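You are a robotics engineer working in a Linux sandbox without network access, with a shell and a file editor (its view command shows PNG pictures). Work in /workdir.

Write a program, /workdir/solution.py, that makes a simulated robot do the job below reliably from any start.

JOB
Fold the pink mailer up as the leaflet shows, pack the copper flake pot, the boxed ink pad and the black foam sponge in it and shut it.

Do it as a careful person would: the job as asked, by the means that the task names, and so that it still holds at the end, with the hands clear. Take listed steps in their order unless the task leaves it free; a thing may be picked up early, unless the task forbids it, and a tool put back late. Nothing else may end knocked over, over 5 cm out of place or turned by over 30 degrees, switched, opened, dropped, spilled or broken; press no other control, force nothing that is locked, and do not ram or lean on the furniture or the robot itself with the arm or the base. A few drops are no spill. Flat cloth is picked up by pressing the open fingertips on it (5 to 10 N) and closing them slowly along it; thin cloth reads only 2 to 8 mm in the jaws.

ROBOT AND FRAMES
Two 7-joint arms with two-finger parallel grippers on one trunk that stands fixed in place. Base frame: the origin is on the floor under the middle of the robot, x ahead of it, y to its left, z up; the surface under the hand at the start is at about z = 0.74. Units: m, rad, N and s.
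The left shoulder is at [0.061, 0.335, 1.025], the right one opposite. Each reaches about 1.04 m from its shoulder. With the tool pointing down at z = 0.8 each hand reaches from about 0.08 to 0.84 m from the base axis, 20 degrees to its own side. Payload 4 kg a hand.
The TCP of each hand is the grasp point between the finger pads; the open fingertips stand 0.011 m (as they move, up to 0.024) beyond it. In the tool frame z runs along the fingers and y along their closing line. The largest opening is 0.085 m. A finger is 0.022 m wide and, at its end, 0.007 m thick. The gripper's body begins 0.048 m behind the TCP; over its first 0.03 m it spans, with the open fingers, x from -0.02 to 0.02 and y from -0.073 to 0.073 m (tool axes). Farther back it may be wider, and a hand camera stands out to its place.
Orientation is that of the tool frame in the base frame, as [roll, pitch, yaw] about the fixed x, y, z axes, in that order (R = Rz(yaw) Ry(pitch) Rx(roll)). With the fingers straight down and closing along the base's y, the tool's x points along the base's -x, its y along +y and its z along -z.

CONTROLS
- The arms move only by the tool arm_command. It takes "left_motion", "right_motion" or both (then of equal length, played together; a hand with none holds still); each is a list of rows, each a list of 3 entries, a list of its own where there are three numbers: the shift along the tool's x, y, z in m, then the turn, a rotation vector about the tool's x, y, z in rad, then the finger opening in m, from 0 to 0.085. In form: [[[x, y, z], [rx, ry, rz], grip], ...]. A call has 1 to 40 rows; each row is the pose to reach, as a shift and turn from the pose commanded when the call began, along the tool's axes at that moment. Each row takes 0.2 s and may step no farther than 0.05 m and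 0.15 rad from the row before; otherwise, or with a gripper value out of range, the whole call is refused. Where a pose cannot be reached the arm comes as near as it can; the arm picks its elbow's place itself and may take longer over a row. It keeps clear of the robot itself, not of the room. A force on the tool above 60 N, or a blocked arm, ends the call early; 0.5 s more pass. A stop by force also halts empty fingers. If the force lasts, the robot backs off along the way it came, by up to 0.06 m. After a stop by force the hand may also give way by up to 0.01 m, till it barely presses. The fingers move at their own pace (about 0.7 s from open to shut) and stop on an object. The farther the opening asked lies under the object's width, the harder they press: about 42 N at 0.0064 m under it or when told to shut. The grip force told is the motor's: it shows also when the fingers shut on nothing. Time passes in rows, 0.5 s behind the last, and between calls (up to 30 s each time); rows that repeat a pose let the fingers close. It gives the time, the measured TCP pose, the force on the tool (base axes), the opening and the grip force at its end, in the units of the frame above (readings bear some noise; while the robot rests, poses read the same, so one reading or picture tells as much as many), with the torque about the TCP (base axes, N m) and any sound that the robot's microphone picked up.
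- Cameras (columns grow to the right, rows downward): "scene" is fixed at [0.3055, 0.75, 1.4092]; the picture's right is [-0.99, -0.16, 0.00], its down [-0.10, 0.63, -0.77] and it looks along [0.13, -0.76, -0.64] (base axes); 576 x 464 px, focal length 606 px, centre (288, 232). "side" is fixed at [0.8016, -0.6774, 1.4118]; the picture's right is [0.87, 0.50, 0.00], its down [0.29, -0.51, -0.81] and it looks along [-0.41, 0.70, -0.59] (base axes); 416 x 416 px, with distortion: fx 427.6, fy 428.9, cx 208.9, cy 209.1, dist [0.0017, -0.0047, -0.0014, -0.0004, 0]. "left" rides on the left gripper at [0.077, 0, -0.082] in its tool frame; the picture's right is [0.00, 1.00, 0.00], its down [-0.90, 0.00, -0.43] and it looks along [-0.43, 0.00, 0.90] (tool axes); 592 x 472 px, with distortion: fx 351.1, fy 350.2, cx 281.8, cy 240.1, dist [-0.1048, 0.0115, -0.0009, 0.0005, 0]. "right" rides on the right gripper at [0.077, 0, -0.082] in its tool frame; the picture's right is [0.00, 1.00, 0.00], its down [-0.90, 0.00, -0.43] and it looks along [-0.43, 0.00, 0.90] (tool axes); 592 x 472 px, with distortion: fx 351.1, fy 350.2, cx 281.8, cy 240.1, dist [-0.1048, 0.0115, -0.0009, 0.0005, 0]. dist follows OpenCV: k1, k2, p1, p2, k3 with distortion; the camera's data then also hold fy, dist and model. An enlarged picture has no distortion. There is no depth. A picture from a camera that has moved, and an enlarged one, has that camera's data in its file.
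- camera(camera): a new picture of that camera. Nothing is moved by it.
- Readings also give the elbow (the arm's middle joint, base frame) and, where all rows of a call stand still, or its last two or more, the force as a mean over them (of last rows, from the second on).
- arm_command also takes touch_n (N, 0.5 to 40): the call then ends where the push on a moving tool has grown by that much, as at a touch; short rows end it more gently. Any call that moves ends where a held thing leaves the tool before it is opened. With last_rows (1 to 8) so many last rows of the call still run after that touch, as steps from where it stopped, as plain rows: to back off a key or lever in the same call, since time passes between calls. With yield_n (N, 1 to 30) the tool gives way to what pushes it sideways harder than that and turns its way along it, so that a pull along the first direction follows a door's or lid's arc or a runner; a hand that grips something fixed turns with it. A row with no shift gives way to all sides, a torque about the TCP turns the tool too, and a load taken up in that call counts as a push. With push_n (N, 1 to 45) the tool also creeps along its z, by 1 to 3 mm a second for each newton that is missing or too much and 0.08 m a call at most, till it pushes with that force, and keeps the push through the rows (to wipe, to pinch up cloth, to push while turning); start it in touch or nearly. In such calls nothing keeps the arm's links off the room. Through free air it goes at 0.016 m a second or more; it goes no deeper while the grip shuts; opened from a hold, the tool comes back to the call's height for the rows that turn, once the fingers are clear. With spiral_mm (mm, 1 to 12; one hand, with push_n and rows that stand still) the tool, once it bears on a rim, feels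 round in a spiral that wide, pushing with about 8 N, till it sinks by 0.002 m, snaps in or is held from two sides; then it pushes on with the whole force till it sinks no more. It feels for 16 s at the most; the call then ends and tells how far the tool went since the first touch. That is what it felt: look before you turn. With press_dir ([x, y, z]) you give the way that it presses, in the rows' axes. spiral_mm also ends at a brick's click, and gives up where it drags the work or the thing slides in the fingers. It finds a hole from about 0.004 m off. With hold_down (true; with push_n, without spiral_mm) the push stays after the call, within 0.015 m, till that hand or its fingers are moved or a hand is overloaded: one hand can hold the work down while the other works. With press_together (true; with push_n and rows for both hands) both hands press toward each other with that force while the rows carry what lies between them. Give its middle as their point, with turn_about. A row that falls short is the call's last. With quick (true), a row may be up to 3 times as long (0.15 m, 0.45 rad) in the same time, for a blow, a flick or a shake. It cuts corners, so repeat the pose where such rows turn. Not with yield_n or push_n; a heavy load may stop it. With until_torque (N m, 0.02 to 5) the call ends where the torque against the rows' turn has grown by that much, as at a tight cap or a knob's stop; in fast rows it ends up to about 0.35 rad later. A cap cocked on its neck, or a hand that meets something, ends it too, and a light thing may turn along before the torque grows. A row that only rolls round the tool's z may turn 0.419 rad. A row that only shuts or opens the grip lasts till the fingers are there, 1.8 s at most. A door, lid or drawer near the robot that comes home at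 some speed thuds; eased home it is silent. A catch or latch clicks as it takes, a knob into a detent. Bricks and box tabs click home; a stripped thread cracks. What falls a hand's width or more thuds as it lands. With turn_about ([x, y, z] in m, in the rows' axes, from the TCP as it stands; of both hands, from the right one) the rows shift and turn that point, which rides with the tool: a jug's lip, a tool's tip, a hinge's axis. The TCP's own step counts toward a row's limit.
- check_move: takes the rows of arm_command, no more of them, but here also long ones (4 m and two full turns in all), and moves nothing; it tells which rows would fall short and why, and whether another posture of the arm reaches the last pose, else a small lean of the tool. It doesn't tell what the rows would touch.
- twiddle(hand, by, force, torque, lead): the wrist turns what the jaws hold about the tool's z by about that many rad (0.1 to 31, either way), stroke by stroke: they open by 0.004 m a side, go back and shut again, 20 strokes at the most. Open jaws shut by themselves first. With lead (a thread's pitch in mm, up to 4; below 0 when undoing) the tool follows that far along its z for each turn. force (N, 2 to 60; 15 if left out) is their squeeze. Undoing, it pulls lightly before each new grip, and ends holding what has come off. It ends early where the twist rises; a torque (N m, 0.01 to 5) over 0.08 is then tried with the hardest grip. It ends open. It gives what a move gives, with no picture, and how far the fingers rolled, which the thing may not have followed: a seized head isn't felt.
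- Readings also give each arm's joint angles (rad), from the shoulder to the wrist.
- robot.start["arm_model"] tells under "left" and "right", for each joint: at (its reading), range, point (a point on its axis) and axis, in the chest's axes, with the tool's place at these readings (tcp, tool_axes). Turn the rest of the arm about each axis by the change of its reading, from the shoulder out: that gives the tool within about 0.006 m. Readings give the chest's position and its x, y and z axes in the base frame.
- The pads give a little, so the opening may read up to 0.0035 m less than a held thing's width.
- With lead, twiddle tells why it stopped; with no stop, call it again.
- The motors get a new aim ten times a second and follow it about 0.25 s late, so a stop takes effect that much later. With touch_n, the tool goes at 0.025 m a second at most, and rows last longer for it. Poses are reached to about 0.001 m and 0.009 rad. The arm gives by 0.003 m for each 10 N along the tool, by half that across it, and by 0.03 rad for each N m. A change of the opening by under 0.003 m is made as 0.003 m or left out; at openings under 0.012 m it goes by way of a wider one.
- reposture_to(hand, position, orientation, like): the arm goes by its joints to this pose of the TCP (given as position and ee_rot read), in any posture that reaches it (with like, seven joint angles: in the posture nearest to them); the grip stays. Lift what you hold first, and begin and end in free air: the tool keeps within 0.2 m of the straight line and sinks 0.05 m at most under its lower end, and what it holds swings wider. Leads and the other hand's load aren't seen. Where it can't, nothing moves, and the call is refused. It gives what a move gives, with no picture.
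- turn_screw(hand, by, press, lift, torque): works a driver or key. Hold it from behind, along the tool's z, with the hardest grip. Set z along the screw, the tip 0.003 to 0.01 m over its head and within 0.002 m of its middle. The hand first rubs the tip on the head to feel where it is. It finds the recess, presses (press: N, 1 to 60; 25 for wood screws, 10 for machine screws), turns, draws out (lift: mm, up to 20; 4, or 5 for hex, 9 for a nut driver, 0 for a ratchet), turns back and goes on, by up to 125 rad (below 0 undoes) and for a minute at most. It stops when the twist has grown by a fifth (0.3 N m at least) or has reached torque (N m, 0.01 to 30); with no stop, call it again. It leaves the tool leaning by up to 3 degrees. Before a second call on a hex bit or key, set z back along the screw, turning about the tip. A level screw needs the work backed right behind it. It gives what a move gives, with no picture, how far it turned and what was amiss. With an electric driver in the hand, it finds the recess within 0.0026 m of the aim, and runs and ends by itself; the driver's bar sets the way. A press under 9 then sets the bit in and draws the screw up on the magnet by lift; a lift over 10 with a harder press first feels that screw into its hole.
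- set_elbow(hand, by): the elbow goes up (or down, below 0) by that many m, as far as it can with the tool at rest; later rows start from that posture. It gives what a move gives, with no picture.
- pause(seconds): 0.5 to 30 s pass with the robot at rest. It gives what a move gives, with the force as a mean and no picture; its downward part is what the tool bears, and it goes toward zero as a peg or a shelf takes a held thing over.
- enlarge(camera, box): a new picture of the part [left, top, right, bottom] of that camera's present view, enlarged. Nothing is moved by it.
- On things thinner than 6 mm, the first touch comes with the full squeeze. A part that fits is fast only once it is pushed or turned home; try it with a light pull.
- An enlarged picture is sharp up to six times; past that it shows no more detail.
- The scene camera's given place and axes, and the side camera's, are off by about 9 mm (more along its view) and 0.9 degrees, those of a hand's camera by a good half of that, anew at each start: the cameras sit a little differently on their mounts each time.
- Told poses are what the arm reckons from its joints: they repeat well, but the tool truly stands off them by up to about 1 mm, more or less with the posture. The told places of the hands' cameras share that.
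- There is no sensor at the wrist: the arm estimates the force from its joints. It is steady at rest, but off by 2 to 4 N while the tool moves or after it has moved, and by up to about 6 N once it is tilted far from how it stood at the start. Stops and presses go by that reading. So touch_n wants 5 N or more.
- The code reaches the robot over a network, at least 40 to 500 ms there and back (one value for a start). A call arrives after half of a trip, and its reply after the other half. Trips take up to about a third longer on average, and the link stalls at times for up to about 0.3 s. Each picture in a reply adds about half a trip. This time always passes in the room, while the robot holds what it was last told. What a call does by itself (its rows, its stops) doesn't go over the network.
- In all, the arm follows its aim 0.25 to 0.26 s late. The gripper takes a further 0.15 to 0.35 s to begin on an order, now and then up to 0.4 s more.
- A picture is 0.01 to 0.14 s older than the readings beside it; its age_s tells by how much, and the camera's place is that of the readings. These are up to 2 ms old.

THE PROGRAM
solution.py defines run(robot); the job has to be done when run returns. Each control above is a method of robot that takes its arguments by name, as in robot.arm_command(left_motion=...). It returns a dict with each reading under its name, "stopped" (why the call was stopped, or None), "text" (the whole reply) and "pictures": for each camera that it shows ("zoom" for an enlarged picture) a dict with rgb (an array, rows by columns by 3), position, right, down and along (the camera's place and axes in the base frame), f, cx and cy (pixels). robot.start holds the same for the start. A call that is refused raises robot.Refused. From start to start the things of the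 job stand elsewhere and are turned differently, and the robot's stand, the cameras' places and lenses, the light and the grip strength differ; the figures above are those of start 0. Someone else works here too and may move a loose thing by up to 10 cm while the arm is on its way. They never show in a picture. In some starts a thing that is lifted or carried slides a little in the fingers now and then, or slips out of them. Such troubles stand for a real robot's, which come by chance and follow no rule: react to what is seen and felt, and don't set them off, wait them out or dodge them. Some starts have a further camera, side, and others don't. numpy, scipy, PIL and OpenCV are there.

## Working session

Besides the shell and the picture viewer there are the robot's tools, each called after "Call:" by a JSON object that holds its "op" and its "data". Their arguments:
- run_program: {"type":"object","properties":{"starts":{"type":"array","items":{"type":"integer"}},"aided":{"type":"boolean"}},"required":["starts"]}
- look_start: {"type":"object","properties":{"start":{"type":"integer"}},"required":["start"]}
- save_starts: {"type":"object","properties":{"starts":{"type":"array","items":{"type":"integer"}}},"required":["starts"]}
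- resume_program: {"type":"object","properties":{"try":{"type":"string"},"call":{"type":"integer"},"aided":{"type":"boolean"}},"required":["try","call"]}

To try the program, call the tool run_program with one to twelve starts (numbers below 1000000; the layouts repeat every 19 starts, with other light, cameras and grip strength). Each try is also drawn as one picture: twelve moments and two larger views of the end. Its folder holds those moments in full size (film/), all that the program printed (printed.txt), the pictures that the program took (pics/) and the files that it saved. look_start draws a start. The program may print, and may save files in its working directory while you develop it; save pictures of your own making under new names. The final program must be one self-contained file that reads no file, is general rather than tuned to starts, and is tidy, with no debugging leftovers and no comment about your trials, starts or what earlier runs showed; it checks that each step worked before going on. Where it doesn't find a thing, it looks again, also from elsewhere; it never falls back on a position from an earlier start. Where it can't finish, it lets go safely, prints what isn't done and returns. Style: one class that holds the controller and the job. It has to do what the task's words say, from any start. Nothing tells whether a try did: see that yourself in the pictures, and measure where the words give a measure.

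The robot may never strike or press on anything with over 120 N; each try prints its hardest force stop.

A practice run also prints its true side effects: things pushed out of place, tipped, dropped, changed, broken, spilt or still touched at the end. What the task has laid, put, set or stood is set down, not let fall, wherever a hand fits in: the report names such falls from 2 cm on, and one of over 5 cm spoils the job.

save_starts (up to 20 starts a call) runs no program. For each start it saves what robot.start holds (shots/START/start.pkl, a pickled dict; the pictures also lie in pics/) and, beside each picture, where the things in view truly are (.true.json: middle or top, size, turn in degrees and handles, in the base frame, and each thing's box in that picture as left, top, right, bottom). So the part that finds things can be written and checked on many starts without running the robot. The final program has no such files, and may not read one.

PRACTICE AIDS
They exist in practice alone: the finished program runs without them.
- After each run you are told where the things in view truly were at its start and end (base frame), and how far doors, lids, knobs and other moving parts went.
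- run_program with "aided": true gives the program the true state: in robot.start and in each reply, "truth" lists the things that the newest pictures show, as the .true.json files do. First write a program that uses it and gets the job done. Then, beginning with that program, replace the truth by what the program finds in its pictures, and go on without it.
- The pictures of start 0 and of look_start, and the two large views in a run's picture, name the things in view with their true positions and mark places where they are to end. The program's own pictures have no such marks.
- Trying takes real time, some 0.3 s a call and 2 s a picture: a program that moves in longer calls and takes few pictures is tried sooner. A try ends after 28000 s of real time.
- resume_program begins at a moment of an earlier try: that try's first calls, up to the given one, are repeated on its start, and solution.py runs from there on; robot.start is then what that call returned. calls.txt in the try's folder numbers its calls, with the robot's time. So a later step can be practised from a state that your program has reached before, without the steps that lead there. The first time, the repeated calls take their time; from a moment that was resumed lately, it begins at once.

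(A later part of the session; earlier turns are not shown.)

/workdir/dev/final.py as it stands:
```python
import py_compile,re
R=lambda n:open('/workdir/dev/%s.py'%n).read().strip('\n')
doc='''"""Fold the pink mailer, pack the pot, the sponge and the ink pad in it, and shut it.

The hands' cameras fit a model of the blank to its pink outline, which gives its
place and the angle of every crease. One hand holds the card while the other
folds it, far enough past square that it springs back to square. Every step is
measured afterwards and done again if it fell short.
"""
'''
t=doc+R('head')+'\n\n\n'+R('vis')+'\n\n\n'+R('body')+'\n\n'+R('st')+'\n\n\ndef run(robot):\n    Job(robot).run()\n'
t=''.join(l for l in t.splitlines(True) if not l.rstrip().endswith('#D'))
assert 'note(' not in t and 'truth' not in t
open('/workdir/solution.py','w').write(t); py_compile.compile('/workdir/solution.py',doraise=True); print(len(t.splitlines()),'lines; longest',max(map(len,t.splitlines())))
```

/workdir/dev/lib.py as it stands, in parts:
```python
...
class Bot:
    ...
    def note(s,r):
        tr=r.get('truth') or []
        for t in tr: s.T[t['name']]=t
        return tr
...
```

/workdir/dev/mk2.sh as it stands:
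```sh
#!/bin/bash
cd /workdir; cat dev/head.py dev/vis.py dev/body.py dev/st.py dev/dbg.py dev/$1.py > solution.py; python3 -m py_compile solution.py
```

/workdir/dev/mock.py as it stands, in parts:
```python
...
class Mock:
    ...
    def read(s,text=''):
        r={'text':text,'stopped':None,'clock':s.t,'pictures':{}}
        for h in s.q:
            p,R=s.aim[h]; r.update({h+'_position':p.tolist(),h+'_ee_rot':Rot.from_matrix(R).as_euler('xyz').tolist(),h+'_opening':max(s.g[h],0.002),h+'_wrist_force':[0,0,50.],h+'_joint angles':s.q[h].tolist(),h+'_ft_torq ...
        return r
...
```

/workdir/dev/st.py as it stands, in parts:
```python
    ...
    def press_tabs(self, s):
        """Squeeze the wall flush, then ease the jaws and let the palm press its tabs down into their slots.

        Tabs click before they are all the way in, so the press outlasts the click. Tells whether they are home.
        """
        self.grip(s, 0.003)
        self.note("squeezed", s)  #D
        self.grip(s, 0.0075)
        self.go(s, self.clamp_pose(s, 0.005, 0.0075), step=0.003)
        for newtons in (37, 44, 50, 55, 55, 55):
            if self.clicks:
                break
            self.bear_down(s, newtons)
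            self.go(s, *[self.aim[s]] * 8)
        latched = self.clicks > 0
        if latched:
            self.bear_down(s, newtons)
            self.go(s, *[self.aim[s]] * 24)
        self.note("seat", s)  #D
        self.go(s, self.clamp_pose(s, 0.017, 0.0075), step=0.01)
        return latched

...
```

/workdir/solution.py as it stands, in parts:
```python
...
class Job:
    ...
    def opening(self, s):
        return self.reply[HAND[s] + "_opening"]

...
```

Call:
{"op": "run_program", "data": {"starts": [82113,1970,61234,82114], "aided": true}}

```text
start 82113: the program ran to its end; ended at 604 s after 291 calls; force stops 0; side effects: none; picture: runs/096_start82113/film.png
truly, at the start (base frame, m): pink mailer middle [0.566, 0.035, 0.741], turned -29.0 degrees; copper flake pot middle [0.468, 0.332, 0.756], turned -164.0 degrees; pink mailer inside top [0.568, 0.039, 0.743], turned -29.0 degrees; boxed ink pad middle [0.493, -0.274, 0.751], turned -66.0 degrees; black foam sponge middle [0.595, -0.34, 0.749]; pink mailer left back ear middle [0.508, 0.167, 0.741], turned to 0.0 degrees (shut 90.0, open 0.0); pink mailer left lid wing middle [0.56, 0.239, 0.741], turned to 0.0 degrees (shut 90.0, open 0.0); pink mailer left outer wall middle [0.457, 0.097, 0.741], turned to -0.0 degrees (shut 90.0, open 0.0); pink mailer left wall top middle [0.427, 0.114, 0.741], turned to 0.0 degrees (shut 90.0, open 0.0); pink mailer back wall middle [0.609, 0.112, 0.741], turned to -0.0 degrees (shut 90.0, open 0.0); pink mailer left inner wall middle [0.397, 0.131, 0.741], turned to 0.0 degrees (shut 90.0, open 0.0); pink mailer lid middle [0.652, 0.187, 0.741], turned to -0.0 degrees (shut 90.0, open 0.0); pink mailer left front ear middle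 [0.423, 0.017, 0.741], turned to -0.0 degrees (shut 90.0, open 0.0); pink mailer tuck flap middle [0.692, 0.259, 0.741], turned to -0.0 degrees (shut 90.0, open 0.0); pink mailer front wall middle [0.523, -0.041, 0.741], turned to 0.0 degrees (shut 90.0, open 0.0); pink mailer right back ear middle [0.709, 0.054, 0.741], turned to 0.0 degrees (shut 90.0, open 0.0)
truly, at the end (base frame, m): pink mailer middle [0.496, -0.001, 0.741], turned -90.0 degrees; copper flake pot middle [0.46, 0.44, 0.756], turned -163.0 degrees; pink mailer inside top [0.5, -0.001, 0.743], turned -90.0 degrees; boxed ink pad middle [0.48, -0.441, 0.751], turned -65.0 degrees; black foam sponge middle [0.599, -0.443, 0.749]; pink mailer right lid wing middle [0.551, -0.106, 0.86], turned to -0.8 degrees (shut 90.0, open 0.0); pink mailer left lid wing middle [0.551, 0.104, 0.86], turned to -0.5 degrees (shut 90.0, open 0.0); pink mailer right wall top middle [0.495, -0.091, 0.804], turned to 93.5 degrees (shut 90.0, open 0.0); pink mailer left wall top middle [0.496, 0.089, 0.804], turned to 92.5 degrees (shut 90.0, open 0.0); pink mailer right front ear middle [0.464, -0.091, 0.772], turned to 89.5 degrees (shut 90.0, open 0.0); pink mailer left front ear middle [0.464, 0.089, 0.772], turned to 89.5 degrees (shut 90.0, open 0.0); pink mailer right outer wall middle [0.495, -0.094, 0.773], turned to 89.6 degrees (shut 90.0, open 0.0); pink mailer left outer wall middle [0.496, 0.093, 0.773], turned to 89.6 degrees (shut 90.0, open 0.0); pink mailer right inner wall middle [0.495, -0.087, 0.773], turned to 85.8 degrees (shut 90.0, open 0.0); pink mailer left inner wall middle [0.496, 0.086, 0.773], turned to 86.9 degrees (shut 90.0, open 0.0); pink mailer right back ear middle [0.526, -0.091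, 0.771], turned to 89.5 degrees (shut 90.0, open 0.0)
truly, parts that move: pink mailer left back ear turns from 90 (shut) to 0 (open) degrees: 0 at the start, -1.3 to 172 on the way, 89.5 at the end; pink mailer left lid wing turns from 90 (shut) to 0 (open) degrees: 0 at the start, -2 to 0.8 on the way, -0.5 at the end; pink mailer left outer wall turns from 90 (shut) to 0 (open) degrees: -0 at the start, -0.2 to 90.4 on the way, 89.6 at the end; pink mailer left wall top turns from 90 (shut) to 0 (open) degrees: 0 at the start, 0 to 98.4 on the way, 92.5 at the end; pink mailer back wall turns from 90 (shut) to 0 (open) degrees: -0 at the start, -0 to 136.5 on the way, 90.7 at the end; pink mailer left inner wall turns from 90 (shut) to 0 (open) degrees: 0 at the start, 0 to 108.5 on the way, 86.9 at the end; pink mailer lid turns from 90 (shut) to 0 (open) degrees: -0 at the start, -0.7 to 6.6 on the way, 0.1 at the end; pink mailer left front ear turns from 90 (shut) to 0 (open) degrees: -0 at the start, -33.4 to 172 on the way, 89.5 at the end
0 again; The mailer is folded, packed and shut.

start 1970: the program ran to its end; ended at 593 s after 289 calls; force stops 0; side effects: none; picture: runs/096_start1970/film.png
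truly, at the start (base frame, m): pink mailer middle [0.547, -0.021, 0.741], turned -63.0 degrees; copper flake pot middle [0.484, 0.289, 0.756], turned 144.0 degrees; pink mailer inside top [0.55, -0.02, 0.743], turned -63.0 degrees; boxed ink pad middle [0.433, -0.337, 0.751], turned -65.0 degrees; black foam sponge middle [0.526, -0.303, 0.749]; pink mailer left wall top middle [0.475, 0.122, 0.741], turned to 0.0 degrees (shut 90.0, open 0.0); pink mailer left inner wall middle [0.459, 0.152, 0.741], turned to 0.0 degrees (shut 90.0, open 0.0); pink mailer left back ear middle [0.572, 0.12, 0.741], turned to 0.0 degrees (shut 90.0, open 0.0); pink mailer left outer wall middle [0.49, 0.09, 0.741], turned to -0.0 degrees (shut 90.0, open 0.0); pink mailer left lid wing middle [0.656, 0.151, 0.741], turned to 0.0 degrees (shut 90.0, open 0.0); pink mailer left front ear middle [0.418, 0.043, 0.741], turned to -0.0 degrees (shut 90.0, open 0.0); pink mailer back wall middle [0.625, 0.018, 0.741], turned to -0.0 degrees (shut 90.0, open 0.0); pink mailer right front ear middle [0.521, -0.163, 0.741], turned to -0.0 degrees (shut 90.0, open 0.0); pink mailer lid middle [0.702, 0.057, 0.741], turned to -0.0 degrees (shut 90.0, open 0.0); pink mailer front wall middle [0.468, -0.061, 0.741], turned to 0.0 degrees (shut 90.0, open 0.0); pink mailer right inner wall middle [0.634, -0.195, 0.741], turned to 0.0 degrees (shut 90.0, open 0.0)
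truly, at the end (base frame, m): pink mailer middle [0.495, -0.002, 0.741], turned -90.0 degrees; pink mailer inside top [0.499, -0.002, 0.743], turned -90.0 degrees; boxed ink pad middle [0.441, -0.441, 0.751], turned -58.0 degrees; black foam sponge middle [0.56, -0.441, 0.749]; pink mailer right lid wing middle [0.551, -0.107, 0.86], turned to -1.2 degrees (shut 90.0, open 0.0); pink mailer left lid wing middle [0.55, 0.103, 0.86], turned to -0.7 degrees (shut 90.0, open 0.0); pink mailer right wall top middle [0.495, -0.093, 0.804], turned to 93.7 degrees (shut 90.0, open 0.0); pink mailer left wall top middle [0.494, 0.088, 0.804], turned to 93.6 degrees (shut 90.0, open 0.0); pink mailer right front ear middle [0.463, -0.093, 0.772], turned to 89.5 degrees (shut 90.0, open 0.0); pink mailer right outer wall middle [0.495, -0.096, 0.773], turned to 89.6 degrees (shut 90.0, open 0.0); pink mailer left outer wall middle [0.494, 0.091, 0.773], turned to 89.6 degrees (shut 90.0, open 0.0); pink mailer right inner wall middle [0.495, -0.089, 0.773], turned to 85.7 degrees (shut 90.0, open 0.0); pink mailer left inner wall middle [0.494, 0.084, 0.773], turned to 85.7 degrees (shut 90.0, open 0.0); pink mailer right back ear middle [0.526, -0.092, 0.771], turned to 89.5 degrees (shut 90.0, open 0.0); pink mailer tuck flap middle [0.549, -0.002, 0.942], turned to 0.0 degrees (shut 90.0, open 0.0); pink mailer lid middle [0.55, -0.002, 0.859], turned to -0.4 degrees (shut 90.0, open 0.0)
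truly, parts that move: pink mailer left wall top turns from 90 (shut) to 0 (open) degrees: 0 at the start, 0 to 98.3 on the way, 93.6 at the end; pink mailer left inner wall turns from 90 (shut) to 0 (open) degrees: 0 at the start, 0 to 108 on the way, 85.7 at the end; pink mailer left back ear turns from 90 (shut) to 0 (open) degrees: 0 at the start, -1.3 to 172 on the way, 89.5 at the end; pink mailer left outer wall turns from 90 (shut) to 0 (open) degrees: -0 at the start, -0.1 to 90.4 on the way, 89.6 at the end; pink mailer left lid wing turns from 90 (shut) to 0 (open) degrees: 0 at the start, -1 to 0.7 on the way, -0.7 at the end; pink mailer left front ear turns from 90 (shut) to 0 (open) degrees: -0 at the start, -35.4 to 172 on the way, 89.5 at the end; pink mailer back wall turns from 90 (shut) to 0 (open) degrees: -0 at the start, -0.1 to 136.3 on the way, 90.8 at the end; pink mailer right front ear turns from 90 (shut) to 0 (open) degrees: -0 at the start, -35.4 to 172 on the way, 89.5 at the end
0 again; The mailer is folded, packed and shut.

start 61234: the program ran to its end; ended at 627 s after 289 calls; force stops 0; side effects: none; picture: runs/096_start61234/film.png
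truly, at the start (base frame, m): pink mailer middle [0.541, 0.041, 0.741], turned -110.0 degrees; copper flake pot middle [0.52, 0.337, 0.756], turned 46.0 degrees; pink mailer inside top [0.545, 0.04, 0.743], turned -110.0 degrees; boxed ink pad middle [0.439, -0.24, 0.751], turned -169.0 degrees; black foam sponge middle [0.608, -0.259, 0.749]; pink mailer right inner wall middle [0.475, -0.141, 0.741], turned to 0.0 degrees (shut 90.0, open 0.0); pink mailer left front ear middle [0.499, 0.179, 0.741], turned to -0.0 degrees (shut 90.0, open 0.0); pink mailer right wall top middle [0.487, -0.109, 0.741], turned to 0.0 degrees (shut 90.0, open 0.0); pink mailer right outer wall middle [0.499, -0.076, 0.741], turned to -0.0 degrees (shut 90.0, open 0.0); pink mailer right back ear middle [0.584, -0.096, 0.741], turned to 0.0 degrees (shut 90.0, open 0.0); pink mailer left wall top middle [0.596, 0.192, 0.741], turned to 0.0 degrees (shut 90.0, open 0.0); pink mailer left inner wall middle [0.608, 0.224, 0.741], turned to 0.0 degrees (shut 90.0, open 0.0); pink mailer left outer wall middle [0.584, 0.159, 0.741], turned to -0.0 degrees (shut 90.0, open 0.0); pink mailer front wall middle [0.459, 0.071, 0.741], turned to 0.0 degrees (shut 90.0, open 0.0); pink mailer right front ear middle [0.421, -0.037, 0.741], turned to -0.0 degrees (shut 90.0, open 0.0); pink mailer right lid wing middle [0.67, -0.117, 0.741], turned to 0.0 degrees (shut 90.0, open 0.0)
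truly, at the end (base frame, m): pink mailer middle [0.495, 0.001, 0.741], turned -90.0 degrees; copper flake pot middle [0.519, 0.44, 0.756], turned 46.0 degrees; pink mailer inside top [0.499, 0.001, 0.743], turned -90.0 degrees; boxed ink pad middle [0.44, -0.439, 0.751], turned -169.0 degrees; black foam sponge middle [0.62, -0.419, 0.749]; pink mailer right lid wing middle [0.55, -0.105, 0.86], turned to -0.7 degrees (shut 90.0, open 0.0); pink mailer left lid wing middle [0.551, 0.106, 0.86], turned to -0.8 degrees (shut 90.0, open 0.0); pink mailer left wall top middle [0.495, 0.091, 0.804], turned to 92.2 degrees (shut 90.0, open 0.0); pink mailer right wall top middle [0.495, -0.089, 0.804], turned to 93.3 degrees (shut 90.0, open 0.0); pink mailer right front ear middle [0.463, -0.089, 0.772], turned to 89.5 degrees (shut 90.0, open 0.0); pink mailer left outer wall middle [0.495, 0.094, 0.773], turned to 89.6 degrees (shut 90.0, open 0.0); pink mailer right outer wall middle [0.495, -0.093, 0.773], turned to 89.6 degrees (shut 90.0, open 0.0); pink mailer left inner wall middle [0.495, 0.087, 0.773], turned to 87.1 degrees (shut 90.0, open 0.0); pink mailer right inner wall middle [0.495, -0.086, 0.773], turned to 86.1 degrees (shut 90.0, open 0.0); pink mailer right back ear middle [0.526, -0.089, 0.771], turned to 89.5 degrees (shut 90.0, open 0.0); pink mailer tuck flap middle [0.549, 0.001, 0.942], turned to 0.0 degrees (shut 90.0, open 0.0)
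truly, parts that move: pink mailer right inner wall turns from 90 (shut) to 0 (open) degrees: 0 at the start, 0 to 120.6 on the way, 86.1 at the end; pink mailer left front ear turns from 90 (shut) to 0 (open) degrees: -0 at the start, -34.9 to 172 on the way, 89.5 at the end; pink mailer right wall top turns from 90 (shut) to 0 (open) degrees: 0 at the start, 0 to 94.4 on the way, 93.3 at the end; pink mailer right outer wall turns from 90 (shut) to 0 (open) degrees: -0 at the start, -0 to 93.6 on the way, 89.6 at the end; pink mailer right back ear turns from 90 (shut) to 0 (open) degrees: 0 at the start, -0.3 to 172 on the way, 89.5 at the end; pink mailer left wall top turns from 90 (shut) to 0 (open) degrees: 0 at the start, 0 to 99.1 on the way, 92.2 at the end; pink mailer left inner wall turns from 90 (shut) to 0 (open) degrees: 0 at the start, 0 to 107.5 on the way, 87.1 at the end; pink mailer left outer wall turns from 90 (shut) to 0 (open) degrees: -0 at the start, -0 to 90.4 on the way, 89.6 at the end
0 again; The mailer is folded, packed and shut.

start 82114: the program ran to its end; ended at 726 s after 330 calls; force stops 0; side effects: none; picture: runs/096_start82114/film.png
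truly, at the start (base frame, m): pink mailer middle [0.426, 0.098, 0.741], turned -123.0 degrees; copper flake pot middle [0.367, 0.374, 0.756], turned -133.0 degrees; pink mailer inside top [0.429, 0.096, 0.743], turned -123.0 degrees; boxed ink pad middle [0.336, -0.259, 0.751], turned -161.0 degrees; black foam sponge middle [0.513, -0.256, 0.749]; pink mailer right lid wing middle [0.516, -0.085, 0.741], turned to 0.0 degrees (shut 90.0, open 0.0); pink mailer right back ear middle [0.436, -0.045, 0.741], turned to 0.0 degrees (shut 90.0, open 0.0); pink mailer tuck flap middle [0.642, -0.041, 0.741], turned to -0.0 degrees (shut 90.0, open 0.0); pink mailer lid middle [0.573, 0.004, 0.741], turned to -0.0 degrees (shut 90.0, open 0.0); pink mailer left front ear middle [0.415, 0.242, 0.741], turned to -0.0 degrees (shut 90.0, open 0.0); pink mailer left outer wall middle [0.494, 0.203, 0.741], turned to -0.0 degrees (shut 90.0, open 0.0); pink mailer front wall middle [0.352, 0.146, 0.741], turned to 0.0 degrees (shut 90.0, open 0.0); pink mailer back wall middle [0.5, 0.05, 0.741], turned to -0.0 degrees (shut 90.0, open 0.0); pink mailer left wall top middle [0.513, 0.233, 0.741], turned to 0.0 degrees (shut 90.0, open 0.0); pink mailer right wall top middle [0.339, -0.036, 0.741], turned to 0.0 degrees (shut 90.0, open 0.0); pink mailer right inner wall middle [0.321, -0.065, 0.741], turned to 0.0 degrees (shut 90.0, open 0.0)
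truly, at the end (base frame, m): pink mailer middle [0.494, -0.002, 0.741], turned -90.0 degrees; copper flake pot middle [0.359, 0.479, 0.756], turned -133.0 degrees; pink mailer inside top [0.498, -0.002, 0.743], turned -90.0 degrees; boxed ink pad middle [0.36, -0.421, 0.751], turned -161.0 degrees; black foam sponge middle [0.519, -0.44, 0.749]; pink mailer right lid wing middle [0.55, -0.107, 0.86], turned to -1.0 degrees (shut 90.0, open 0.0); pink mailer left lid wing middle [0.549, 0.103, 0.86], turned to -0.4 degrees (shut 90.0, open 0.0); pink mailer right wall top middle [0.494, -0.092, 0.804], turned to 92.4 degrees (shut 90.0, open 0.0); pink mailer left wall top middle [0.494, 0.089, 0.804], turned to 92.6 degrees (shut 90.0, open 0.0); pink mailer right front ear middle [0.462, -0.092, 0.772], turned to 89.5 degrees (shut 90.0, open 0.0); pink mailer right outer wall middle [0.494, -0.095, 0.773], turned to 89.6 degrees (shut 90.0, open 0.0); pink mailer left front ear middle [0.462, 0.088, 0.772], turned to 89.5 degrees (shut 90.0, open 0.0); pink mailer left outer wall middle [0.494, 0.092, 0.773], turned to 89.6 degrees (shut 90.0, open 0.0); pink mailer right inner wall middle [0.494, -0.088, 0.773], turned to 86.9 degrees (shut 90.0, open 0.0); pink mailer left inner wall middle [0.494, 0.085, 0.773], turned to 86.8 degrees (shut 90.0, open 0.0); pink mailer right back ear middle [0.525, -0.092, 0.771], turned to 89.5 degrees (shut 90.0, open 0.0)
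truly, parts that move: pink mailer right lid wing turns from 90 (shut) to 0 (open) degrees: 0 at the start, -1.5 to 0.5 on the way, -1 at the end; pink mailer right back ear turns from 90 (shut) to 0 (open) degrees: 0 at the start, -0.5 to 172 on the way, 89.5 at the end; pink mailer tuck flap turns from 90 (shut) to 0 (open) degrees: -0 at the start, -0 to -0 on the way, 0 at the end; pink mailer lid turns from 90 (shut) to 0 (open) degrees: -0 at the start, -0.5 to 7.5 on the way, 0.1 at the end; pink mailer left front ear turns from 90 (shut) to 0 (open) degrees: -0 at the start, -35.6 to 172 on the way, 89.5 at the end; pink mailer left outer wall turns from 90 (shut) to 0 (open) degrees: -0 at the start, -0 to 90.4 on the way, 89.6 at the end; pink mailer front wall turns from 90 (shut) to 0 (open) degrees: 0 at the start, 0 to 150.5 on the way, 89.4 at the end; pink mailer back wall turns from 90 (shut) to 0 (open) degrees: -0 at the start, -0 to 136.3 on the way, 90.5 at the end
1 again; The mailer is folded, packed and shut.
```

```bash
cd /workdir && python3 dev/final.py; for d in runs/096_*; do echo $d; sed -n '/^10 roll/,$p' $d/log.txt | cut -c1-170; done
```

```text
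1203 lines; longest 120
runs/096_start1970
10 roll the right side wall #223 t=455
  #235 side88 F=78 Lbe=88 Rbe=102 Rfe=109 Ri=13 Ro=94 Rt=16 lid=2 ('[-1 1 1]', 0, 0)
   squeezed #239 r[25 -90 20] e[-1 0 -1] F[-1 -1 -0] g9.1
   (37:34)   >> 246 heard: click, click
   (44:41)   (50:49)   seat #250 r[27 -89 11] e[2 2 22] F[-8 -7 46] g9.6
   locate #258 met 0.97 at[493 -0] -0 err[-0.6 -0.1] -0.0 F=91? B=90? Lfe=95/88 Ro=89 Rt=89/94 Ri=91/86
11 roll the left side wall #259 t=529
  #271 side88 F=88 Lbe=90 Lfe=90 Li=13 Lo=90 Lt=22 Rt=94 ('[4 -3 2]', 0, 0)
   squeezed #275 l[25 89 22] e[-1 -1 1] F[1 -1 3] g9.6
   >> 277 heard: click, click
   (37:35)   seat #280 l[27 87 12] e[1 -3 17] F[-4 3 32] g9.9
   locate #288 met 0.98 at[496 -2] 0 err[0.6 -0.1] 0.1 Lo=89 Lt=89/94 Li=91/86 Rt=89/94 Ri=91/86
The mailer is folded, packed and shut.
runs/096_start61234
10 roll the right side wall #222 t=481
  #234 side88 F=78 Lbe=89 Rbe=100 Rfe=108 Ri=12 Ro=94 Rt=15 lid=2 ('[-1 2 1]', 0, 0)
   >> 238 stopped in row 1 (right hand): the held thing left the tool
   squeezed #239 r[26 -91 20] e[-0 -0 -1] F[-4 1 2] g9.1
   (37:35)   >> 245 heard: click, click
   (44:42)   (50:47)   seat #250 r[28 -88 12] e[3 2 23] F[-6 -3 46] g9.5
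   locate #258 met 0.95 at[494 -1] -0 err[-0.3 -2.1] -0.0 F=91? B=91? Lfe=95/89 Rfe=94/90 Ro=90 Rt=89/93 Ri=91/86
11 roll the left side wall #259 t=561
  #271 side88 F=88 Lbe=90 Lfe=90 Li=13 Lo=90 Lt=25 Rt=93 ('[5 -1 2]', 0, 0)
   squeezed #275 l[26 90 22] e[-0 0 1] F[-0 2 6] g9.5
   >> 277 heard: click, click
   (37:35)   seat #280 l[27 89 12] e[1 -1 14] F[-4 4 32] g9.5
   locate #288 met 0.98 at[495 -1] -0 err[0.1 -1.6] -0.2 Lfe=95/90 Lo=90 Lt=89/92 Li=91/87 Rt=89/93 Ri=91/86
The mailer is folded, packed and shut.
runs/096_start82113
10 roll the right side wall #221 t=460
  #233 side88 F=77 Lbe=88 Rbe=103 Rfe=110 Ri=13 Ro=94 Rt=16 lid=3 ('[-1 0 2]', 0, 0)
   squeezed #237 r[25 -91 20] e[-1 -1 -1] F[-3 1 1] g10.1
   (37:35)   (44:44)   >> 246 heard: click, click
   >> 247 stopped in row 1 (right hand): the held thing left the tool
   (50:47)   (55:54)   seat #251 r[29 -90 12] e[3 0 26] F[-8 -10 51] g10.1
   locate #259 met 0.95 at[493 -0] -0 err[-1.1 1.5] -0.1 F=91? B=91? Lfe=96/90 Ro=89 Rt=89/94 Ri=91/86
11 roll the left side wall #260 t=540
  #272 side88 F=88 Lbe=90 Lfe=90 Li=13 Lo=90 Lt=23 Rt=94 ('[3 -3 3]', 0, 1)
   squeezed #276 l[26 90 23] e[-0 -0 2] F[0 -0 4] g9.7
   >> 278 heard: click, click
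   (37:36)   seat #282 l[28 89 13] e[2 -1 17] F[-4 2 35] g9.7
   locate #290 met 0.99 at[496 0] -1 err[0.1 1.0] -0.5 Lfe=96/90 Lo=90 Lt=89/92 Li=91/87 Rt=89/94 Ri=91/86
The mailer is folded, packed and shut.
runs/096_start82114
10 roll the right side wall #266 t=576
  #278 side88 F=79 Lbe=89 Rbe=101 Rfe=111 Ri=13 Ro=94 Rt=17 lid=4 ('[-3 0 1]', 0, 0)
   squeezed #282 r[25 -90 20] e[-1 0 -1] F[-1 1 -2] g9.3
   (37:35)   >> 288 heard: click, click
   (44:43)   seat #291 r[27 -90 12] e[1 0 22] F[-6 -5 42] g9.6
   locate #299 met 0.95 at[490 -1] 0 err[0.5 1.0] 0.0 F=91? B=88? Lbe=94/89 Ro=91 Rt=89/92 Ri=91/87
11 roll the left side wall #300 t=656
  #312 side88 F=88 Lbe=90 Lfe=90 Li=13 Lo=90 Lt=21 Rbe=90 Rt=92 ('[1 -3 1]', 0, 0)
   squeezed #316 l[26 89 23] e[-0 -1 2] F[-3 -2 7] g9.6
   >> 318 heard: click, click
   (37:35)   seat #321 l[27 89 12] e[1 -1 16] F[-6 2 33] g9.6
   locate #329 met 0.99 at[495 -1] -0 err[0.6 1.5] -0.0 Lo=90 Lt=89/93 Li=91/87 Ri=91/87
The mailer is folded, packed and shut.
```

```bash
cd /workdir && python3 - <<'E'
p='dev/st.py'; t=open(p).read()
old='''        self.note("squeezed", s)  #D
'''
new='''        if self.opening(s) < 0.005:
            raise RuntimeError("the side wall is not between the jaws")
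'''
assert old in t; open(p,'w').write(t.replace(old,new))
E
python3 dev/final.py; diff dev/final_080.py solution.py; cp solution.py dev/final_097.py; ls runs | grep -E "start(4750[0-9][0-9]|6650[0-9][0-9])$"; python3 -c "print([n%19 for n in range(475000,475012)])"
```

```text
1205 lines; longest 120
1030a1031,1032
>         if self.opening(s) < 0.005:
>             raise RuntimeError("the side wall is not between the jaws")
1059c1061,1062
<         self.hold_lid(-s, 72)
---
>         """Roll a side wall over its ears. The first one locks the back wall: leaning the lid then tips the box."""
>         self.hold_lid(-s, 87 if self.folds["outer", -s] > 45 else 72)
[0, 1, 2, 3, 4, 5, 6, 7, 8, 9, 10, 11]
```

Call:
{"op": "run_program", "data": {"starts": [475000,475001,475002,475003,475004,475005,475006,475007,475008,475009,475010,475011]}}

```text
start 475000: the program ran to its end; ended at 883 s after 423 calls; force stops 0; side effects: none; picture: runs/097_start475000/film.png
truly, at the start (base frame, m): pink mailer middle [0.384, -0.021, 0.741], turned -110.0 degrees; copper flake pot middle [0.35, 0.314, 0.756], turned 162.0 degrees; pink mailer inside top [0.388, -0.022, 0.743], turned -110.0 degrees; boxed ink pad middle [0.294, -0.332, 0.751], turned 137.0 degrees; black foam sponge middle [0.456, -0.275, 0.749]; pink mailer right lid wing middle [0.512, -0.18, 0.741], turned to 0.0 degrees (shut 90.0, open 0.0); pink mailer right back ear middle [0.426, -0.158, 0.741], turned to 0.0 degrees (shut 90.0, open 0.0); pink mailer left wall top middle [0.439, 0.129, 0.741], turned to 0.0 degrees (shut 90.0, open 0.0); pink mailer left inner wall middle [0.451, 0.162, 0.741], turned to 0.0 degrees (shut 90.0, open 0.0); pink mailer left outer wall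 middle [0.427, 0.097, 0.741], turned to -0.0 degrees (shut 90.0, open 0.0); pink mailer lid middle [0.548, -0.081, 0.741], turned to -0.0 degrees (shut 90.0, open 0.0); pink mailer tuck flap middle [0.626, -0.109, 0.741], turned to -0.0 degrees (shut 90.0, open 0.0); pink mailer left front ear middle [0.342, 0.117, 0.741], turned to -0.0 degrees (shut 90.0, open 0.0); pink mailer right inner wall middle [0.317, -0.203, 0.741], turned to 0.0 degrees (shut 90.0, open 0.0); pink mailer right wall top middle [0.329, -0.171, 0.741], turned to 0.0 degrees (shut 90.0, open 0.0); pink mailer left back ear middle [0.505, 0.057, 0.741], turned to 0.0 degrees (shut 90.0, open 0.0)
truly, at the end (base frame, m): pink mailer middle [0.496, 0.003, 0.741], turned -90.0 degrees; copper flake pot middle [0.52, 0.026, 0.759], turned -1.0 degrees; pink mailer inside top [0.5, 0.003, 0.743], turned -90.0 degrees; black foam sponge middle [0.52, -0.028, 0.752]; pink mailer left wall top middle [0.496, 0.093, 0.804], turned to 92.4 degrees (shut 90.0, open 0.0); pink mailer right wall top middle [0.496, -0.087, 0.804], turned to 93.7 degrees (shut 90.0, open 0.0); pink mailer left front ear middle [0.464, 0.093, 0.772], turned to 89.5 degrees (shut 90.0, open 0.0); pink mailer left outer wall middle [0.496, 0.097, 0.773], turned to 89.6 degrees (shut 90.0, open 0.0); pink mailer right front ear middle [0.465, -0.087, 0.772], turned to 89.5 degrees (shut 90.0, open 0.0); pink mailer left lid wing middle [0.496, 0.083, 0.781], turned to 95.4 degrees (shut 90.0, open 0.0); pink mailer right outer wall middle [0.496, -0.09, 0.773], turned to 89.6 degrees (shut 90.0, open 0.0); pink mailer left inner wall middle [0.496, 0.089, 0.773], turned to 87.0 degrees (shut 90.0, open 0.0); pink mailer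 right lid wing middle [0.497, -0.077, 0.781], turned to 95.2 degrees (shut 90.0, open 0.0); pink mailer right inner wall middle [0.496, -0.083, 0.773], turned to 85.7 degrees (shut 90.0, open 0.0); pink mailer left back ear middle [0.527, 0.093, 0.771], turned to 89.5 degrees (shut 90.0, open 0.0); pink mailer right back ear middle [0.527, -0.087, 0.771], turned to 89.5 degrees (shut 90.0, open 0.0)
truly, parts that move: pink mailer right lid wing turns from 90 (shut) to 0 (open) degrees: 0 at the start, -1.1 to 172 on the way, 95.2 at the end; pink mailer right back ear turns from 90 (shut) to 0 (open) degrees: 0 at the start, -0.6 to 172 on the way, 89.5 at the end; pink mailer left wall top turns from 90 (shut) to 0 (open) degrees: 0 at the start, 0 to 98.1 on the way, 92.4 at the end; pink mailer left inner wall turns from 90 (shut) to 0 (open) degrees: 0 at the start, 0 to 108.3 on the way, 87 at the end; pink mailer left outer wall turns from 90 (shut) to 0 (open) degrees: -0 at the start, -0.2 to 90.4 on the way, 89.6 at the end; pink mailer lid turns from 90 (shut) to 0 (open) degrees: -0 at the start, -1 to 89.4 on the way, 89.4 at the end; pink mailer tuck flap turns from 90 (shut) to 0 (open) degrees: -0 at the start, -0 to 104.5 on the way, 90.2 at the end; pink mailer left front ear turns from 90 (shut) to 0 (open) degrees: -0 at the start, -37.9 to 172 on the way, 89.5 at the end
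While trying to raise the front wall: out of reach, approached as far as the arm can: row 1 (row 1: joint 6, 7 at its end (1 is at the shoulder); short by 0.025 m and 0.035 rad)
While trying to roll the right side wall: stopped in row 4 (right hand): the held thing left the tool; the commanded pose is now the measured one
The mailer is folded, packed and shut.

start 475001: the program ran to its end; ended at 947 s after 429 calls; force stops 0; side effects: none; picture: runs/097_start475001/film.png
truly, at the start (base frame, m): pink mailer middle [0.463, 0.064, 0.741], turned -85.0 degrees; copper flake pot middle [0.45, 0.391, 0.756], turned -172.0 degrees; pink mailer inside top [0.467, 0.065, 0.743], turned -85.0 degrees; boxed ink pad middle [0.396, -0.233, 0.751], turned 68.0 degrees; black foam sponge middle [0.531, -0.199, 0.749]; pink mailer left inner wall middle [0.447, 0.258, 0.741], turned to 0.0 degrees (shut 90.0, open 0.0); pink mailer left wall top middle [0.45, 0.224, 0.741], turned to 0.0 degrees (shut 90.0, open 0.0); pink mailer left outer wall middle [0.453, 0.189, 0.741], turned to -0.0 degrees (shut 90.0, open 0.0); pink mailer left back ear middle [0.54, 0.186, 0.741], turned to 0.0 degrees (shut 90.0, open 0.0); pink mailer left front ear middle [0.367, 0.172, 0.741], turned to -0.0 degrees (shut 90.0, open 0.0); pink mailer left lid wing middle [0.628, 0.184, 0.741], turned to 0.0 degrees (shut 90.0, open 0.0); pink mailer right wall top middle [0.476, -0.095, 0.741], turned to 0.0 degrees (shut 90.0, open 0.0); pink mailer right inner wall middle [0.479, -0.129, 0.741], turned to 0.0 degrees (shut 90.0, open 0.0); pink mailer right outer wall middle [0.473, -0.06, 0.741], turned to -0.0 degrees (shut 90.0, open 0.0); pink mailer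 right front ear middle [0.386, -0.058, 0.741], turned to -0.0 degrees (shut 90.0, open 0.0); pink mailer back wall middle [0.551, 0.072, 0.741], turned to -0.0 degrees (shut 90.0, open 0.0)
truly, at the end (base frame, m): pink mailer middle [0.496, 0.004, 0.741], turned -89.0 degrees; copper flake pot middle [0.522, 0.027, 0.759], turned 94.0 degrees; pink mailer inside top [0.5, 0.004, 0.743], turned -89.0 degrees; boxed ink pad middle [0.47, 0.014, 0.754], turned 91.0 degrees; black foam sponge middle [0.519, -0.028, 0.752]; pink mailer left wall top middle [0.495, 0.094, 0.804], turned to 92.8 degrees (shut 90.0, open 0.0); pink mailer right wall top middle [0.496, -0.087, 0.804], turned to 93.6 degrees (shut 90.0, open 0.0); pink mailer left front ear middle [0.463, 0.093, 0.772], turned to 89.5 degrees (shut 90.0, open 0.0); pink mailer left outer wall middle [0.495, 0.097, 0.773], turned to 89.6 degrees (shut 90.0, open 0.0); pink mailer right front ear middle [0.465, -0.087, 0.772], turned to 89.5 degrees (shut 90.0, open 0.0); pink mailer left inner wall middle [0.495, 0.09, 0.773], turned to 86.5 degrees (shut 90.0, open 0.0); pink mailer left lid wing middle [0.495, 0.083, 0.78], turned to 95.8 degrees (shut 90.0, open 0.0); pink mailer right outer wall middle [0.496, -0.09, 0.773], turned to 89.6 degrees (shut 90.0, open 0.0); pink mailer left back ear middle [0.526, 0.094, 0.771], turned to 89.5 degrees (shut 90.0, open 0.0); pink mailer right inner wall middle [0.496, -0.083, 0.773], turned to 85.7 degrees (shut 90.0, open 0.0); pink mailer right lid wing middle [0.497, -0.076, 0.78], turned to 95.8 degrees (shut 90.0, open 0.0)
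truly, parts that move: pink mailer left inner wall turns from 90 (shut) to 0 (open) degrees: 0 at the start, 0 to 107.7 on the way, 86.5 at the end; pink mailer left wall top turns from 90 (shut) to 0 (open) degrees: 0 at the start, 0 to 99.1 on the way, 92.8 at the end; pink mailer left outer wall turns from 90 (shut) to 0 (open) degrees: -0 at the start, -0.2 to 90.4 on the way, 89.6 at the end; pink mailer left back ear turns from 90 (shut) to 0 (open) degrees: 0 at the start, -1.3 to 172 on the way, 89.5 at the end; pink mailer left front ear turns from 90 (shut) to 0 (open) degrees: -0 at the start, -34.8 to 172 on the way, 89.5 at the end; pink mailer left lid wing turns from 90 (shut) to 0 (open) degrees: 0 at the start, -1.2 to 172 on the way, 95.8 at the end; pink mailer right wall top turns from 90 (shut) to 0 (open) degrees: 0 at the start, 0 to 94.9 on the way, 93.6 at the end; pink mailer right inner wall turns from 90 (shut) to 0 (open) degrees: 0 at the start, 0 to 121.1 on the way, 85.7 at the end
While trying to clear room round the blank: the fingers missed the copper flake pot
The mailer is folded, packed and shut.

start 475002: the program ran to its end; ended at 960 s after 403 calls; force stops 0; side effects: none; picture: runs/097_start475002/film.png
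truly, at the start (base frame, m): pink mailer middle [0.55, -0.003, 0.741], turned -101.0 degrees; copper flake pot middle [0.427, 0.214, 0.756], turned -142.0 degrees; pink mailer inside top [0.554, -0.004, 0.743], turned -101.0 degrees; boxed ink pad middle [0.495, -0.313, 0.751], turned -121.0 degrees; black foam sponge middle [0.571, -0.321, 0.749]; pink mailer right inner wall middle [0.513, -0.194, 0.741], turned to 0.0 degrees (shut 90.0, open 0.0); pink mailer left outer wall middle [0.573, 0.12, 0.741], turned to -0.0 degrees (shut 90.0, open 0.0); pink mailer left front ear middle [0.486, 0.126, 0.741], turned to -0.0 degrees (shut 90.0, open 0.0); pink mailer left wall top middle [0.58, 0.154, 0.741], turned to 0.0 degrees (shut 90.0, open 0.0); pink mailer right wall top middle [0.52, -0.16, 0.741], turned to 0.0 degrees (shut 90.0, open 0.0); pink mailer left inner wall middle [0.586, 0.188, 0.741], turned to 0.0 degrees (shut 90.0, open 0.0); pink mailer front wall middle [0.464, 0.013, 0.741], turned to 0.0 degrees (shut 90.0, open 0.0); pink mailer left back ear middle [0.656, 0.093, 0.741], turned to 0.0 degrees (shut 90.0, open 0.0); pink mailer right back ear middle [0.613, -0.132, 0.741], turned to 0.0 degrees (shut 90.0, open 0.0); pink mailer right outer wall middle [0.526, -0.126, 0.741], turned to -0.0 degrees (shut 90.0, open 0.0); pink mailer back wall middle [0.636, -0.02, 0.741], turned to -0.0 degrees (shut 90.0, open 0.0)
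truly, at the end (base frame, m): pink mailer middle [0.497, 0.004, 0.741], turned -90.0 degrees; copper flake pot middle [0.523, 0.026, 0.759], turned 94.0 degrees; pink mailer inside top [0.501, 0.004, 0.743], turned -90.0 degrees; boxed ink pad middle [0.469, 0.014, 0.754], turned -89.0 degrees; black foam sponge middle [0.52, -0.025, 0.752]; pink mailer left wall top middle [0.497, 0.094, 0.804], turned to 91.6 degrees (shut 90.0, open 0.0); pink mailer right wall top middle [0.498, -0.086, 0.804], turned to 93.2 degrees (shut 90.0, open 0.0); pink mailer left front ear middle [0.465, 0.094, 0.772], turned to 89.5 degrees (shut 90.0, open 0.0); pink mailer left outer wall middle [0.497, 0.098, 0.773], turned to 89.6 degrees (shut 90.0, open 0.0); pink mailer right front ear middle [0.466, -0.086, 0.772], turned to 89.5 degrees (shut 90.0, open 0.0); pink mailer right outer wall middle [0.498, -0.089, 0.773], turned to 89.6 degrees (shut 90.0, open 0.0); pink mailer left inner wall middle [0.497, 0.091, 0.773], turned to 87.8 degrees (shut 90.0, open 0.0); pink mailer left lid wing middle [0.497, 0.083, 0.781], turned to 97.7 degrees (shut 90.0, open 0.0); pink mailer right inner wall middle [0.498, -0.082, 0.773], turned to 86.2 degrees (shut 90.0, open 0.0); pink mailer right lid wing middle [0.498, -0.075, 0.781], turned to 97.9 degrees (shut 90.0, open 0.0); pink mailer left back ear middle [0.528, 0.094, 0.771], turned to 89.5 degrees (shut 90.0, open 0.0)
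truly, parts that move: pink mailer right inner wall turns from 90 (shut) to 0 (open) degrees: 0 at the start, 0 to 118.2 on the way, 86.2 at the end; pink mailer left outer wall turns from 90 (shut) to 0 (open) degrees: -0 at the start, -0 to 90.4 on the way, 89.6 at the end; pink mailer left front ear turns from 90 (shut) to 0 (open) degrees: -0 at the start, -34.5 to 172 on the way, 89.5 at the end; pink mailer left wall top turns from 90 (shut) to 0 (open) degrees: 0 at the start, 0 to 98.9 on the way, 91.6 at the end; pink mailer right wall top turns from 90 (shut) to 0 (open) degrees: 0 at the start, 0 to 94.4 on the way, 93.2 at the end; pink mailer left inner wall turns from 90 (shut) to 0 (open) degrees: 0 at the start, 0 to 109.7 on the way, 87.8 at the end; pink mailer front wall turns from 90 (shut) to 0 (open) degrees: 0 at the start, 0 to 150.2 on the way, 89.3 at the end; pink mailer left back ear turns from 90 (shut) to 0 (open) degrees: 0 at the start, -1.4 to 172 on the way, 89.5 at the end
The mailer is folded, packed and shut.

start 475003: the program ran to its end; ended at 962 s after 432 calls; force stops 0; side effects: none; picture: runs/097_start475003/film.png
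truly, at the start (base frame, m): pink mailer middle [0.559, 0.118, 0.741], turned -58.0 degrees; copper flake pot middle [0.495, 0.442, 0.756], turned -146.0 degrees; pink mailer inside top [0.562, 0.12, 0.743], turned -58.0 degrees; boxed ink pad middle [0.51, -0.199, 0.751], turned 105.0 degrees; black foam sponge middle [0.592, -0.24, 0.749]; pink mailer left outer wall middle [0.493, 0.225, 0.741], turned to -0.0 degrees (shut 90.0, open 0.0); pink mailer left wall top middle [0.475, 0.254, 0.741], turned to 0.0 degrees (shut 90.0, open 0.0); pink mailer left inner wall middle [0.457, 0.283, 0.741], turned to 0.0 degrees (shut 90.0, open 0.0); pink mailer left back ear middle [0.572, 0.262, 0.741], turned to 0.0 degrees (shut 90.0, open 0.0); pink mailer left front ear middle [0.424, 0.17, 0.741], turned to -0.0 degrees (shut 90.0, open 0.0); pink mailer back wall middle [0.634, 0.165, 0.741], turned to -0.0 degrees (shut 90.0, open 0.0); pink mailer front wall middle [0.484, 0.072, 0.741], turned to 0.0 degrees (shut 90.0, open 0.0); pink mailer left lid wing middle [0.652, 0.3, 0.741], turned to 0.0 degrees (shut 90.0, open 0.0); pink mailer right front ear middle [0.545, -0.025, 0.741], turned to -0.0 degrees (shut 90.0, open 0.0); pink mailer lid middle [0.707, 0.21, 0.741], turned to -0.0 degrees (shut 90.0, open 0.0); pink mailer right outer wall middle [0.624, 0.012, 0.741], turned to -0.0 degrees (shut 90.0, open 0.0)
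truly, at the end (base frame, m): pink mailer middle [0.498, 0.006, 0.741], turned -90.0 degrees; copper flake pot middle [0.523, 0.028, 0.759], turned -178.0 degrees; pink mailer inside top [0.502, 0.006, 0.743], turned -90.0 degrees; boxed ink pad middle [0.469, 0.015, 0.754], turned -179.0 degrees; black foam sponge middle [0.523, -0.024, 0.752]; pink mailer left wall top middle [0.497, 0.096, 0.805], turned to 87.5 degrees (shut 90.0, open 0.0); pink mailer right wall top middle [0.499, -0.084, 0.804], turned to 93.6 degrees (shut 90.0, open 0.0); pink mailer left front ear middle [0.466, 0.096, 0.772], turned to 89.5 degrees (shut 90.0, open 0.0); pink mailer left outer wall middle [0.497, 0.099, 0.773], turned to 89.6 degrees (shut 90.0, open 0.0); pink mailer left inner wall middle [0.497, 0.092, 0.774], turned to 91.8 degrees (shut 90.0, open 0.0); pink mailer right front ear middle [0.467, -0.084, 0.772], turned to 89.5 degrees (shut 90.0, open 0.0); pink mailer left lid wing middle [0.498, 0.085, 0.779], turned to 97.5 degrees (shut 90.0, open 0.0); pink mailer right outer wall middle [0.499, -0.088, 0.773], turned to 89.6 degrees (shut 90.0, open 0.0); pink mailer left back ear middle [0.528, 0.096, 0.771], turned to 89.5 degrees (shut 90.0, open 0.0); pink mailer right inner wall middle [0.499, -0.08, 0.773], turned to 85.7 degrees (shut 90.0, open 0.0); pink mailer right lid wing middle [0.5, -0.074, 0.779], turned to 96.2 degrees (shut 90.0, open 0.0)
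truly, parts that move: pink mailer left outer wall turns from 90 (shut) to 0 (open) degrees: -0 at the start, -0.3 to 90.4 on the way, 89.6 at the end; pink mailer left wall top turns from 90 (shut) to 0 (open) degrees: 0 at the start, 0 to 99.4 on the way, 87.5 at the end; pink mailer left inner wall turns from 90 (shut) to 0 (open) degrees: 0 at the start, 0 to 108.1 on the way, 91.8 at the end; pink mailer left back ear turns from 90 (shut) to 0 (open) degrees: 0 at the start, -1.4 to 172 on the way, 89.5 at the end; pink mailer left front ear turns from 90 (shut) to 0 (open) degrees: -0 at the start, -34 to 172 on the way, 89.5 at the end; pink mailer back wall turns from 90 (shut) to 0 (open) degrees: -0 at the start, -0.2 to 135.9 on the way, 91.2 at the end; pink mailer front wall turns from 90 (shut) to 0 (open) degrees: 0 at the start, 0 to 150.1 on the way, 89.2 at the end; pink mailer left lid wing turns from 90 (shut) to 0 (open) degrees: 0 at the start, -0.9 to 172 on the way, 97.5 at the end
While trying to clear room round the blank: the fingers missed the copper flake pot
The mailer is folded, packed and shut.

start 475004: the program ran to its end; ended at 897 s after 468 calls; force stops 0; side effects: none; picture: runs/097_start475004/film.png
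truly, at the start (base frame, m): pink mailer middle [0.545, -0.068, 0.741], turned -105.0 degrees; copper flake pot middle [0.484, 0.289, 0.756], turned 171.0 degrees; pink mailer inside top [0.548, -0.069, 0.743], turned -105.0 degrees; boxed ink pad middle [0.432, -0.32, 0.751], turned -36.0 degrees; black foam sponge middle [0.615, -0.355, 0.749]; pink mailer right inner wall middle [0.496, -0.256, 0.741], turned to 0.0 degrees (shut 90.0, open 0.0); pink mailer right wall top middle [0.504, -0.223, 0.741], turned to 0.0 degrees (shut 90.0, open 0.0); pink mailer right outer wall middle [0.513, -0.189, 0.741], turned to -0.0 degrees (shut 90.0, open 0.0); pink mailer right front ear middle [0.432, -0.158, 0.741], turned to -0.0 degrees (shut 90.0, open 0.0); pink mailer right back ear middle [0.6, -0.202, 0.741], turned to 0.0 degrees (shut 90.0, open 0.0); pink mailer left front ear middle [0.49, 0.065, 0.741], turned to -0.0 degrees (shut 90.0, open 0.0); pink mailer left wall top middle [0.585, 0.086, 0.741], turned to 0.0 degrees (shut 90.0, open 0.0); pink mailer left inner wall middle [0.593, 0.119, 0.741], turned to 0.0 degrees (shut 90.0, open 0.0); pink mailer left outer wall middle [0.576, 0.053, 0.741], turned to -0.0 degrees (shut 90.0, open 0.0); pink mailer right lid wing middle [0.687, -0.214, 0.741], turned to 0.0 degrees (shut 90.0, open 0.0); pink mailer front wall middle [0.46, -0.046, 0.741], turned to 0.0 degrees (shut 90.0, open 0.0)
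truly, at the end (base frame, m): pink mailer middle [0.499, 0.004, 0.741], turned -89.0 degrees; copper flake pot middle [0.525, 0.028, 0.759], turned 179.0 degrees; pink mailer inside top [0.503, 0.004, 0.743], turned -89.0 degrees; boxed ink pad middle [0.471, 0.015, 0.754], turned 1.0 degrees; black foam sponge middle [0.521, -0.027, 0.752]; pink mailer left wall top middle [0.497, 0.094, 0.804], turned to 92.0 degrees (shut 90.0, open 0.0); pink mailer right wall top middle [0.501, -0.086, 0.804], turned to 93.7 degrees (shut 90.0, open 0.0); pink mailer left front ear middle [0.466, 0.094, 0.772], turned to 89.5 degrees (shut 90.0, open 0.0); pink mailer left outer wall middle [0.497, 0.098, 0.773], turned to 89.6 degrees (shut 90.0, open 0.0); pink mailer right front ear middle [0.469, -0.087, 0.772], turned to 89.5 degrees (shut 90.0, open 0.0); pink mailer left lid wing middle [0.498, 0.084, 0.781], turned to 95.4 degrees (shut 90.0, open 0.0); pink mailer left inner wall middle [0.497, 0.09, 0.773], turned to 87.3 degrees (shut 90.0, open 0.0); pink mailer right outer wall middle [0.501, -0.089, 0.773], turned to 89.6 degrees (shut 90.0, open 0.0); pink mailer right lid wing middle [0.501, -0.076, 0.781], turned to 94.8 degrees (shut 90.0, open 0.0); pink mailer right inner wall middle [0.501, -0.082, 0.773], turned to 85.7 degrees (shut 90.0, open 0.0); pink mailer left back ear middle [0.528, 0.095, 0.771], turned to 89.5 degrees (shut 90.0, open 0.0)
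truly, parts that move: pink mailer right inner wall turns from 90 (shut) to 0 (open) degrees: 0 at the start, 0 to 123.1 on the way, 85.7 at the end; pink mailer right wall top turns from 90 (shut) to 0 (open) degrees: 0 at the start, 0 to 94.9 on the way, 93.7 at the end; pink mailer right outer wall turns from 90 (shut) to 0 (open) degrees: -0 at the start, -0 to 94.3 on the way, 89.6 at the end; pink mailer right front ear turns from 90 (shut) to 0 (open) degrees: -0 at the start, -34.9 to 172 on the way, 89.5 at the end; pink mailer right back ear turns from 90 (shut) to 0 (open) degrees: 0 at the start, -0.3 to 172 on the way, 89.5 at the end; pink mailer left front ear turns from 90 (shut) to 0 (open) degrees: -0 at the start, -34.9 to 172 on the way, 89.5 at the end; pink mailer left wall top turns from 90 (shut) to 0 (open) degrees: 0 at the start, 0 to 98.6 on the way, 92 at the end; pink mailer left inner wall turns from 90 (shut) to 0 (open) degrees: 0 at the start, 0 to 108.1 on the way, 87.3 at the end
While trying to pack the copper flake pot: stopped in row 12 (left hand): the held thing left the tool; the commanded pose is now the measured one
While trying to pack the boxed ink pad: stopped in row 7 (right hand): the held thing left the tool; the commanded pose is now the measured one
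The mailer is folded, packed and shut.

start 475005: the program ran to its end; ended at 826 s after 411 calls; force stops 0; side effects: none; picture: runs/097_start475005/film.png
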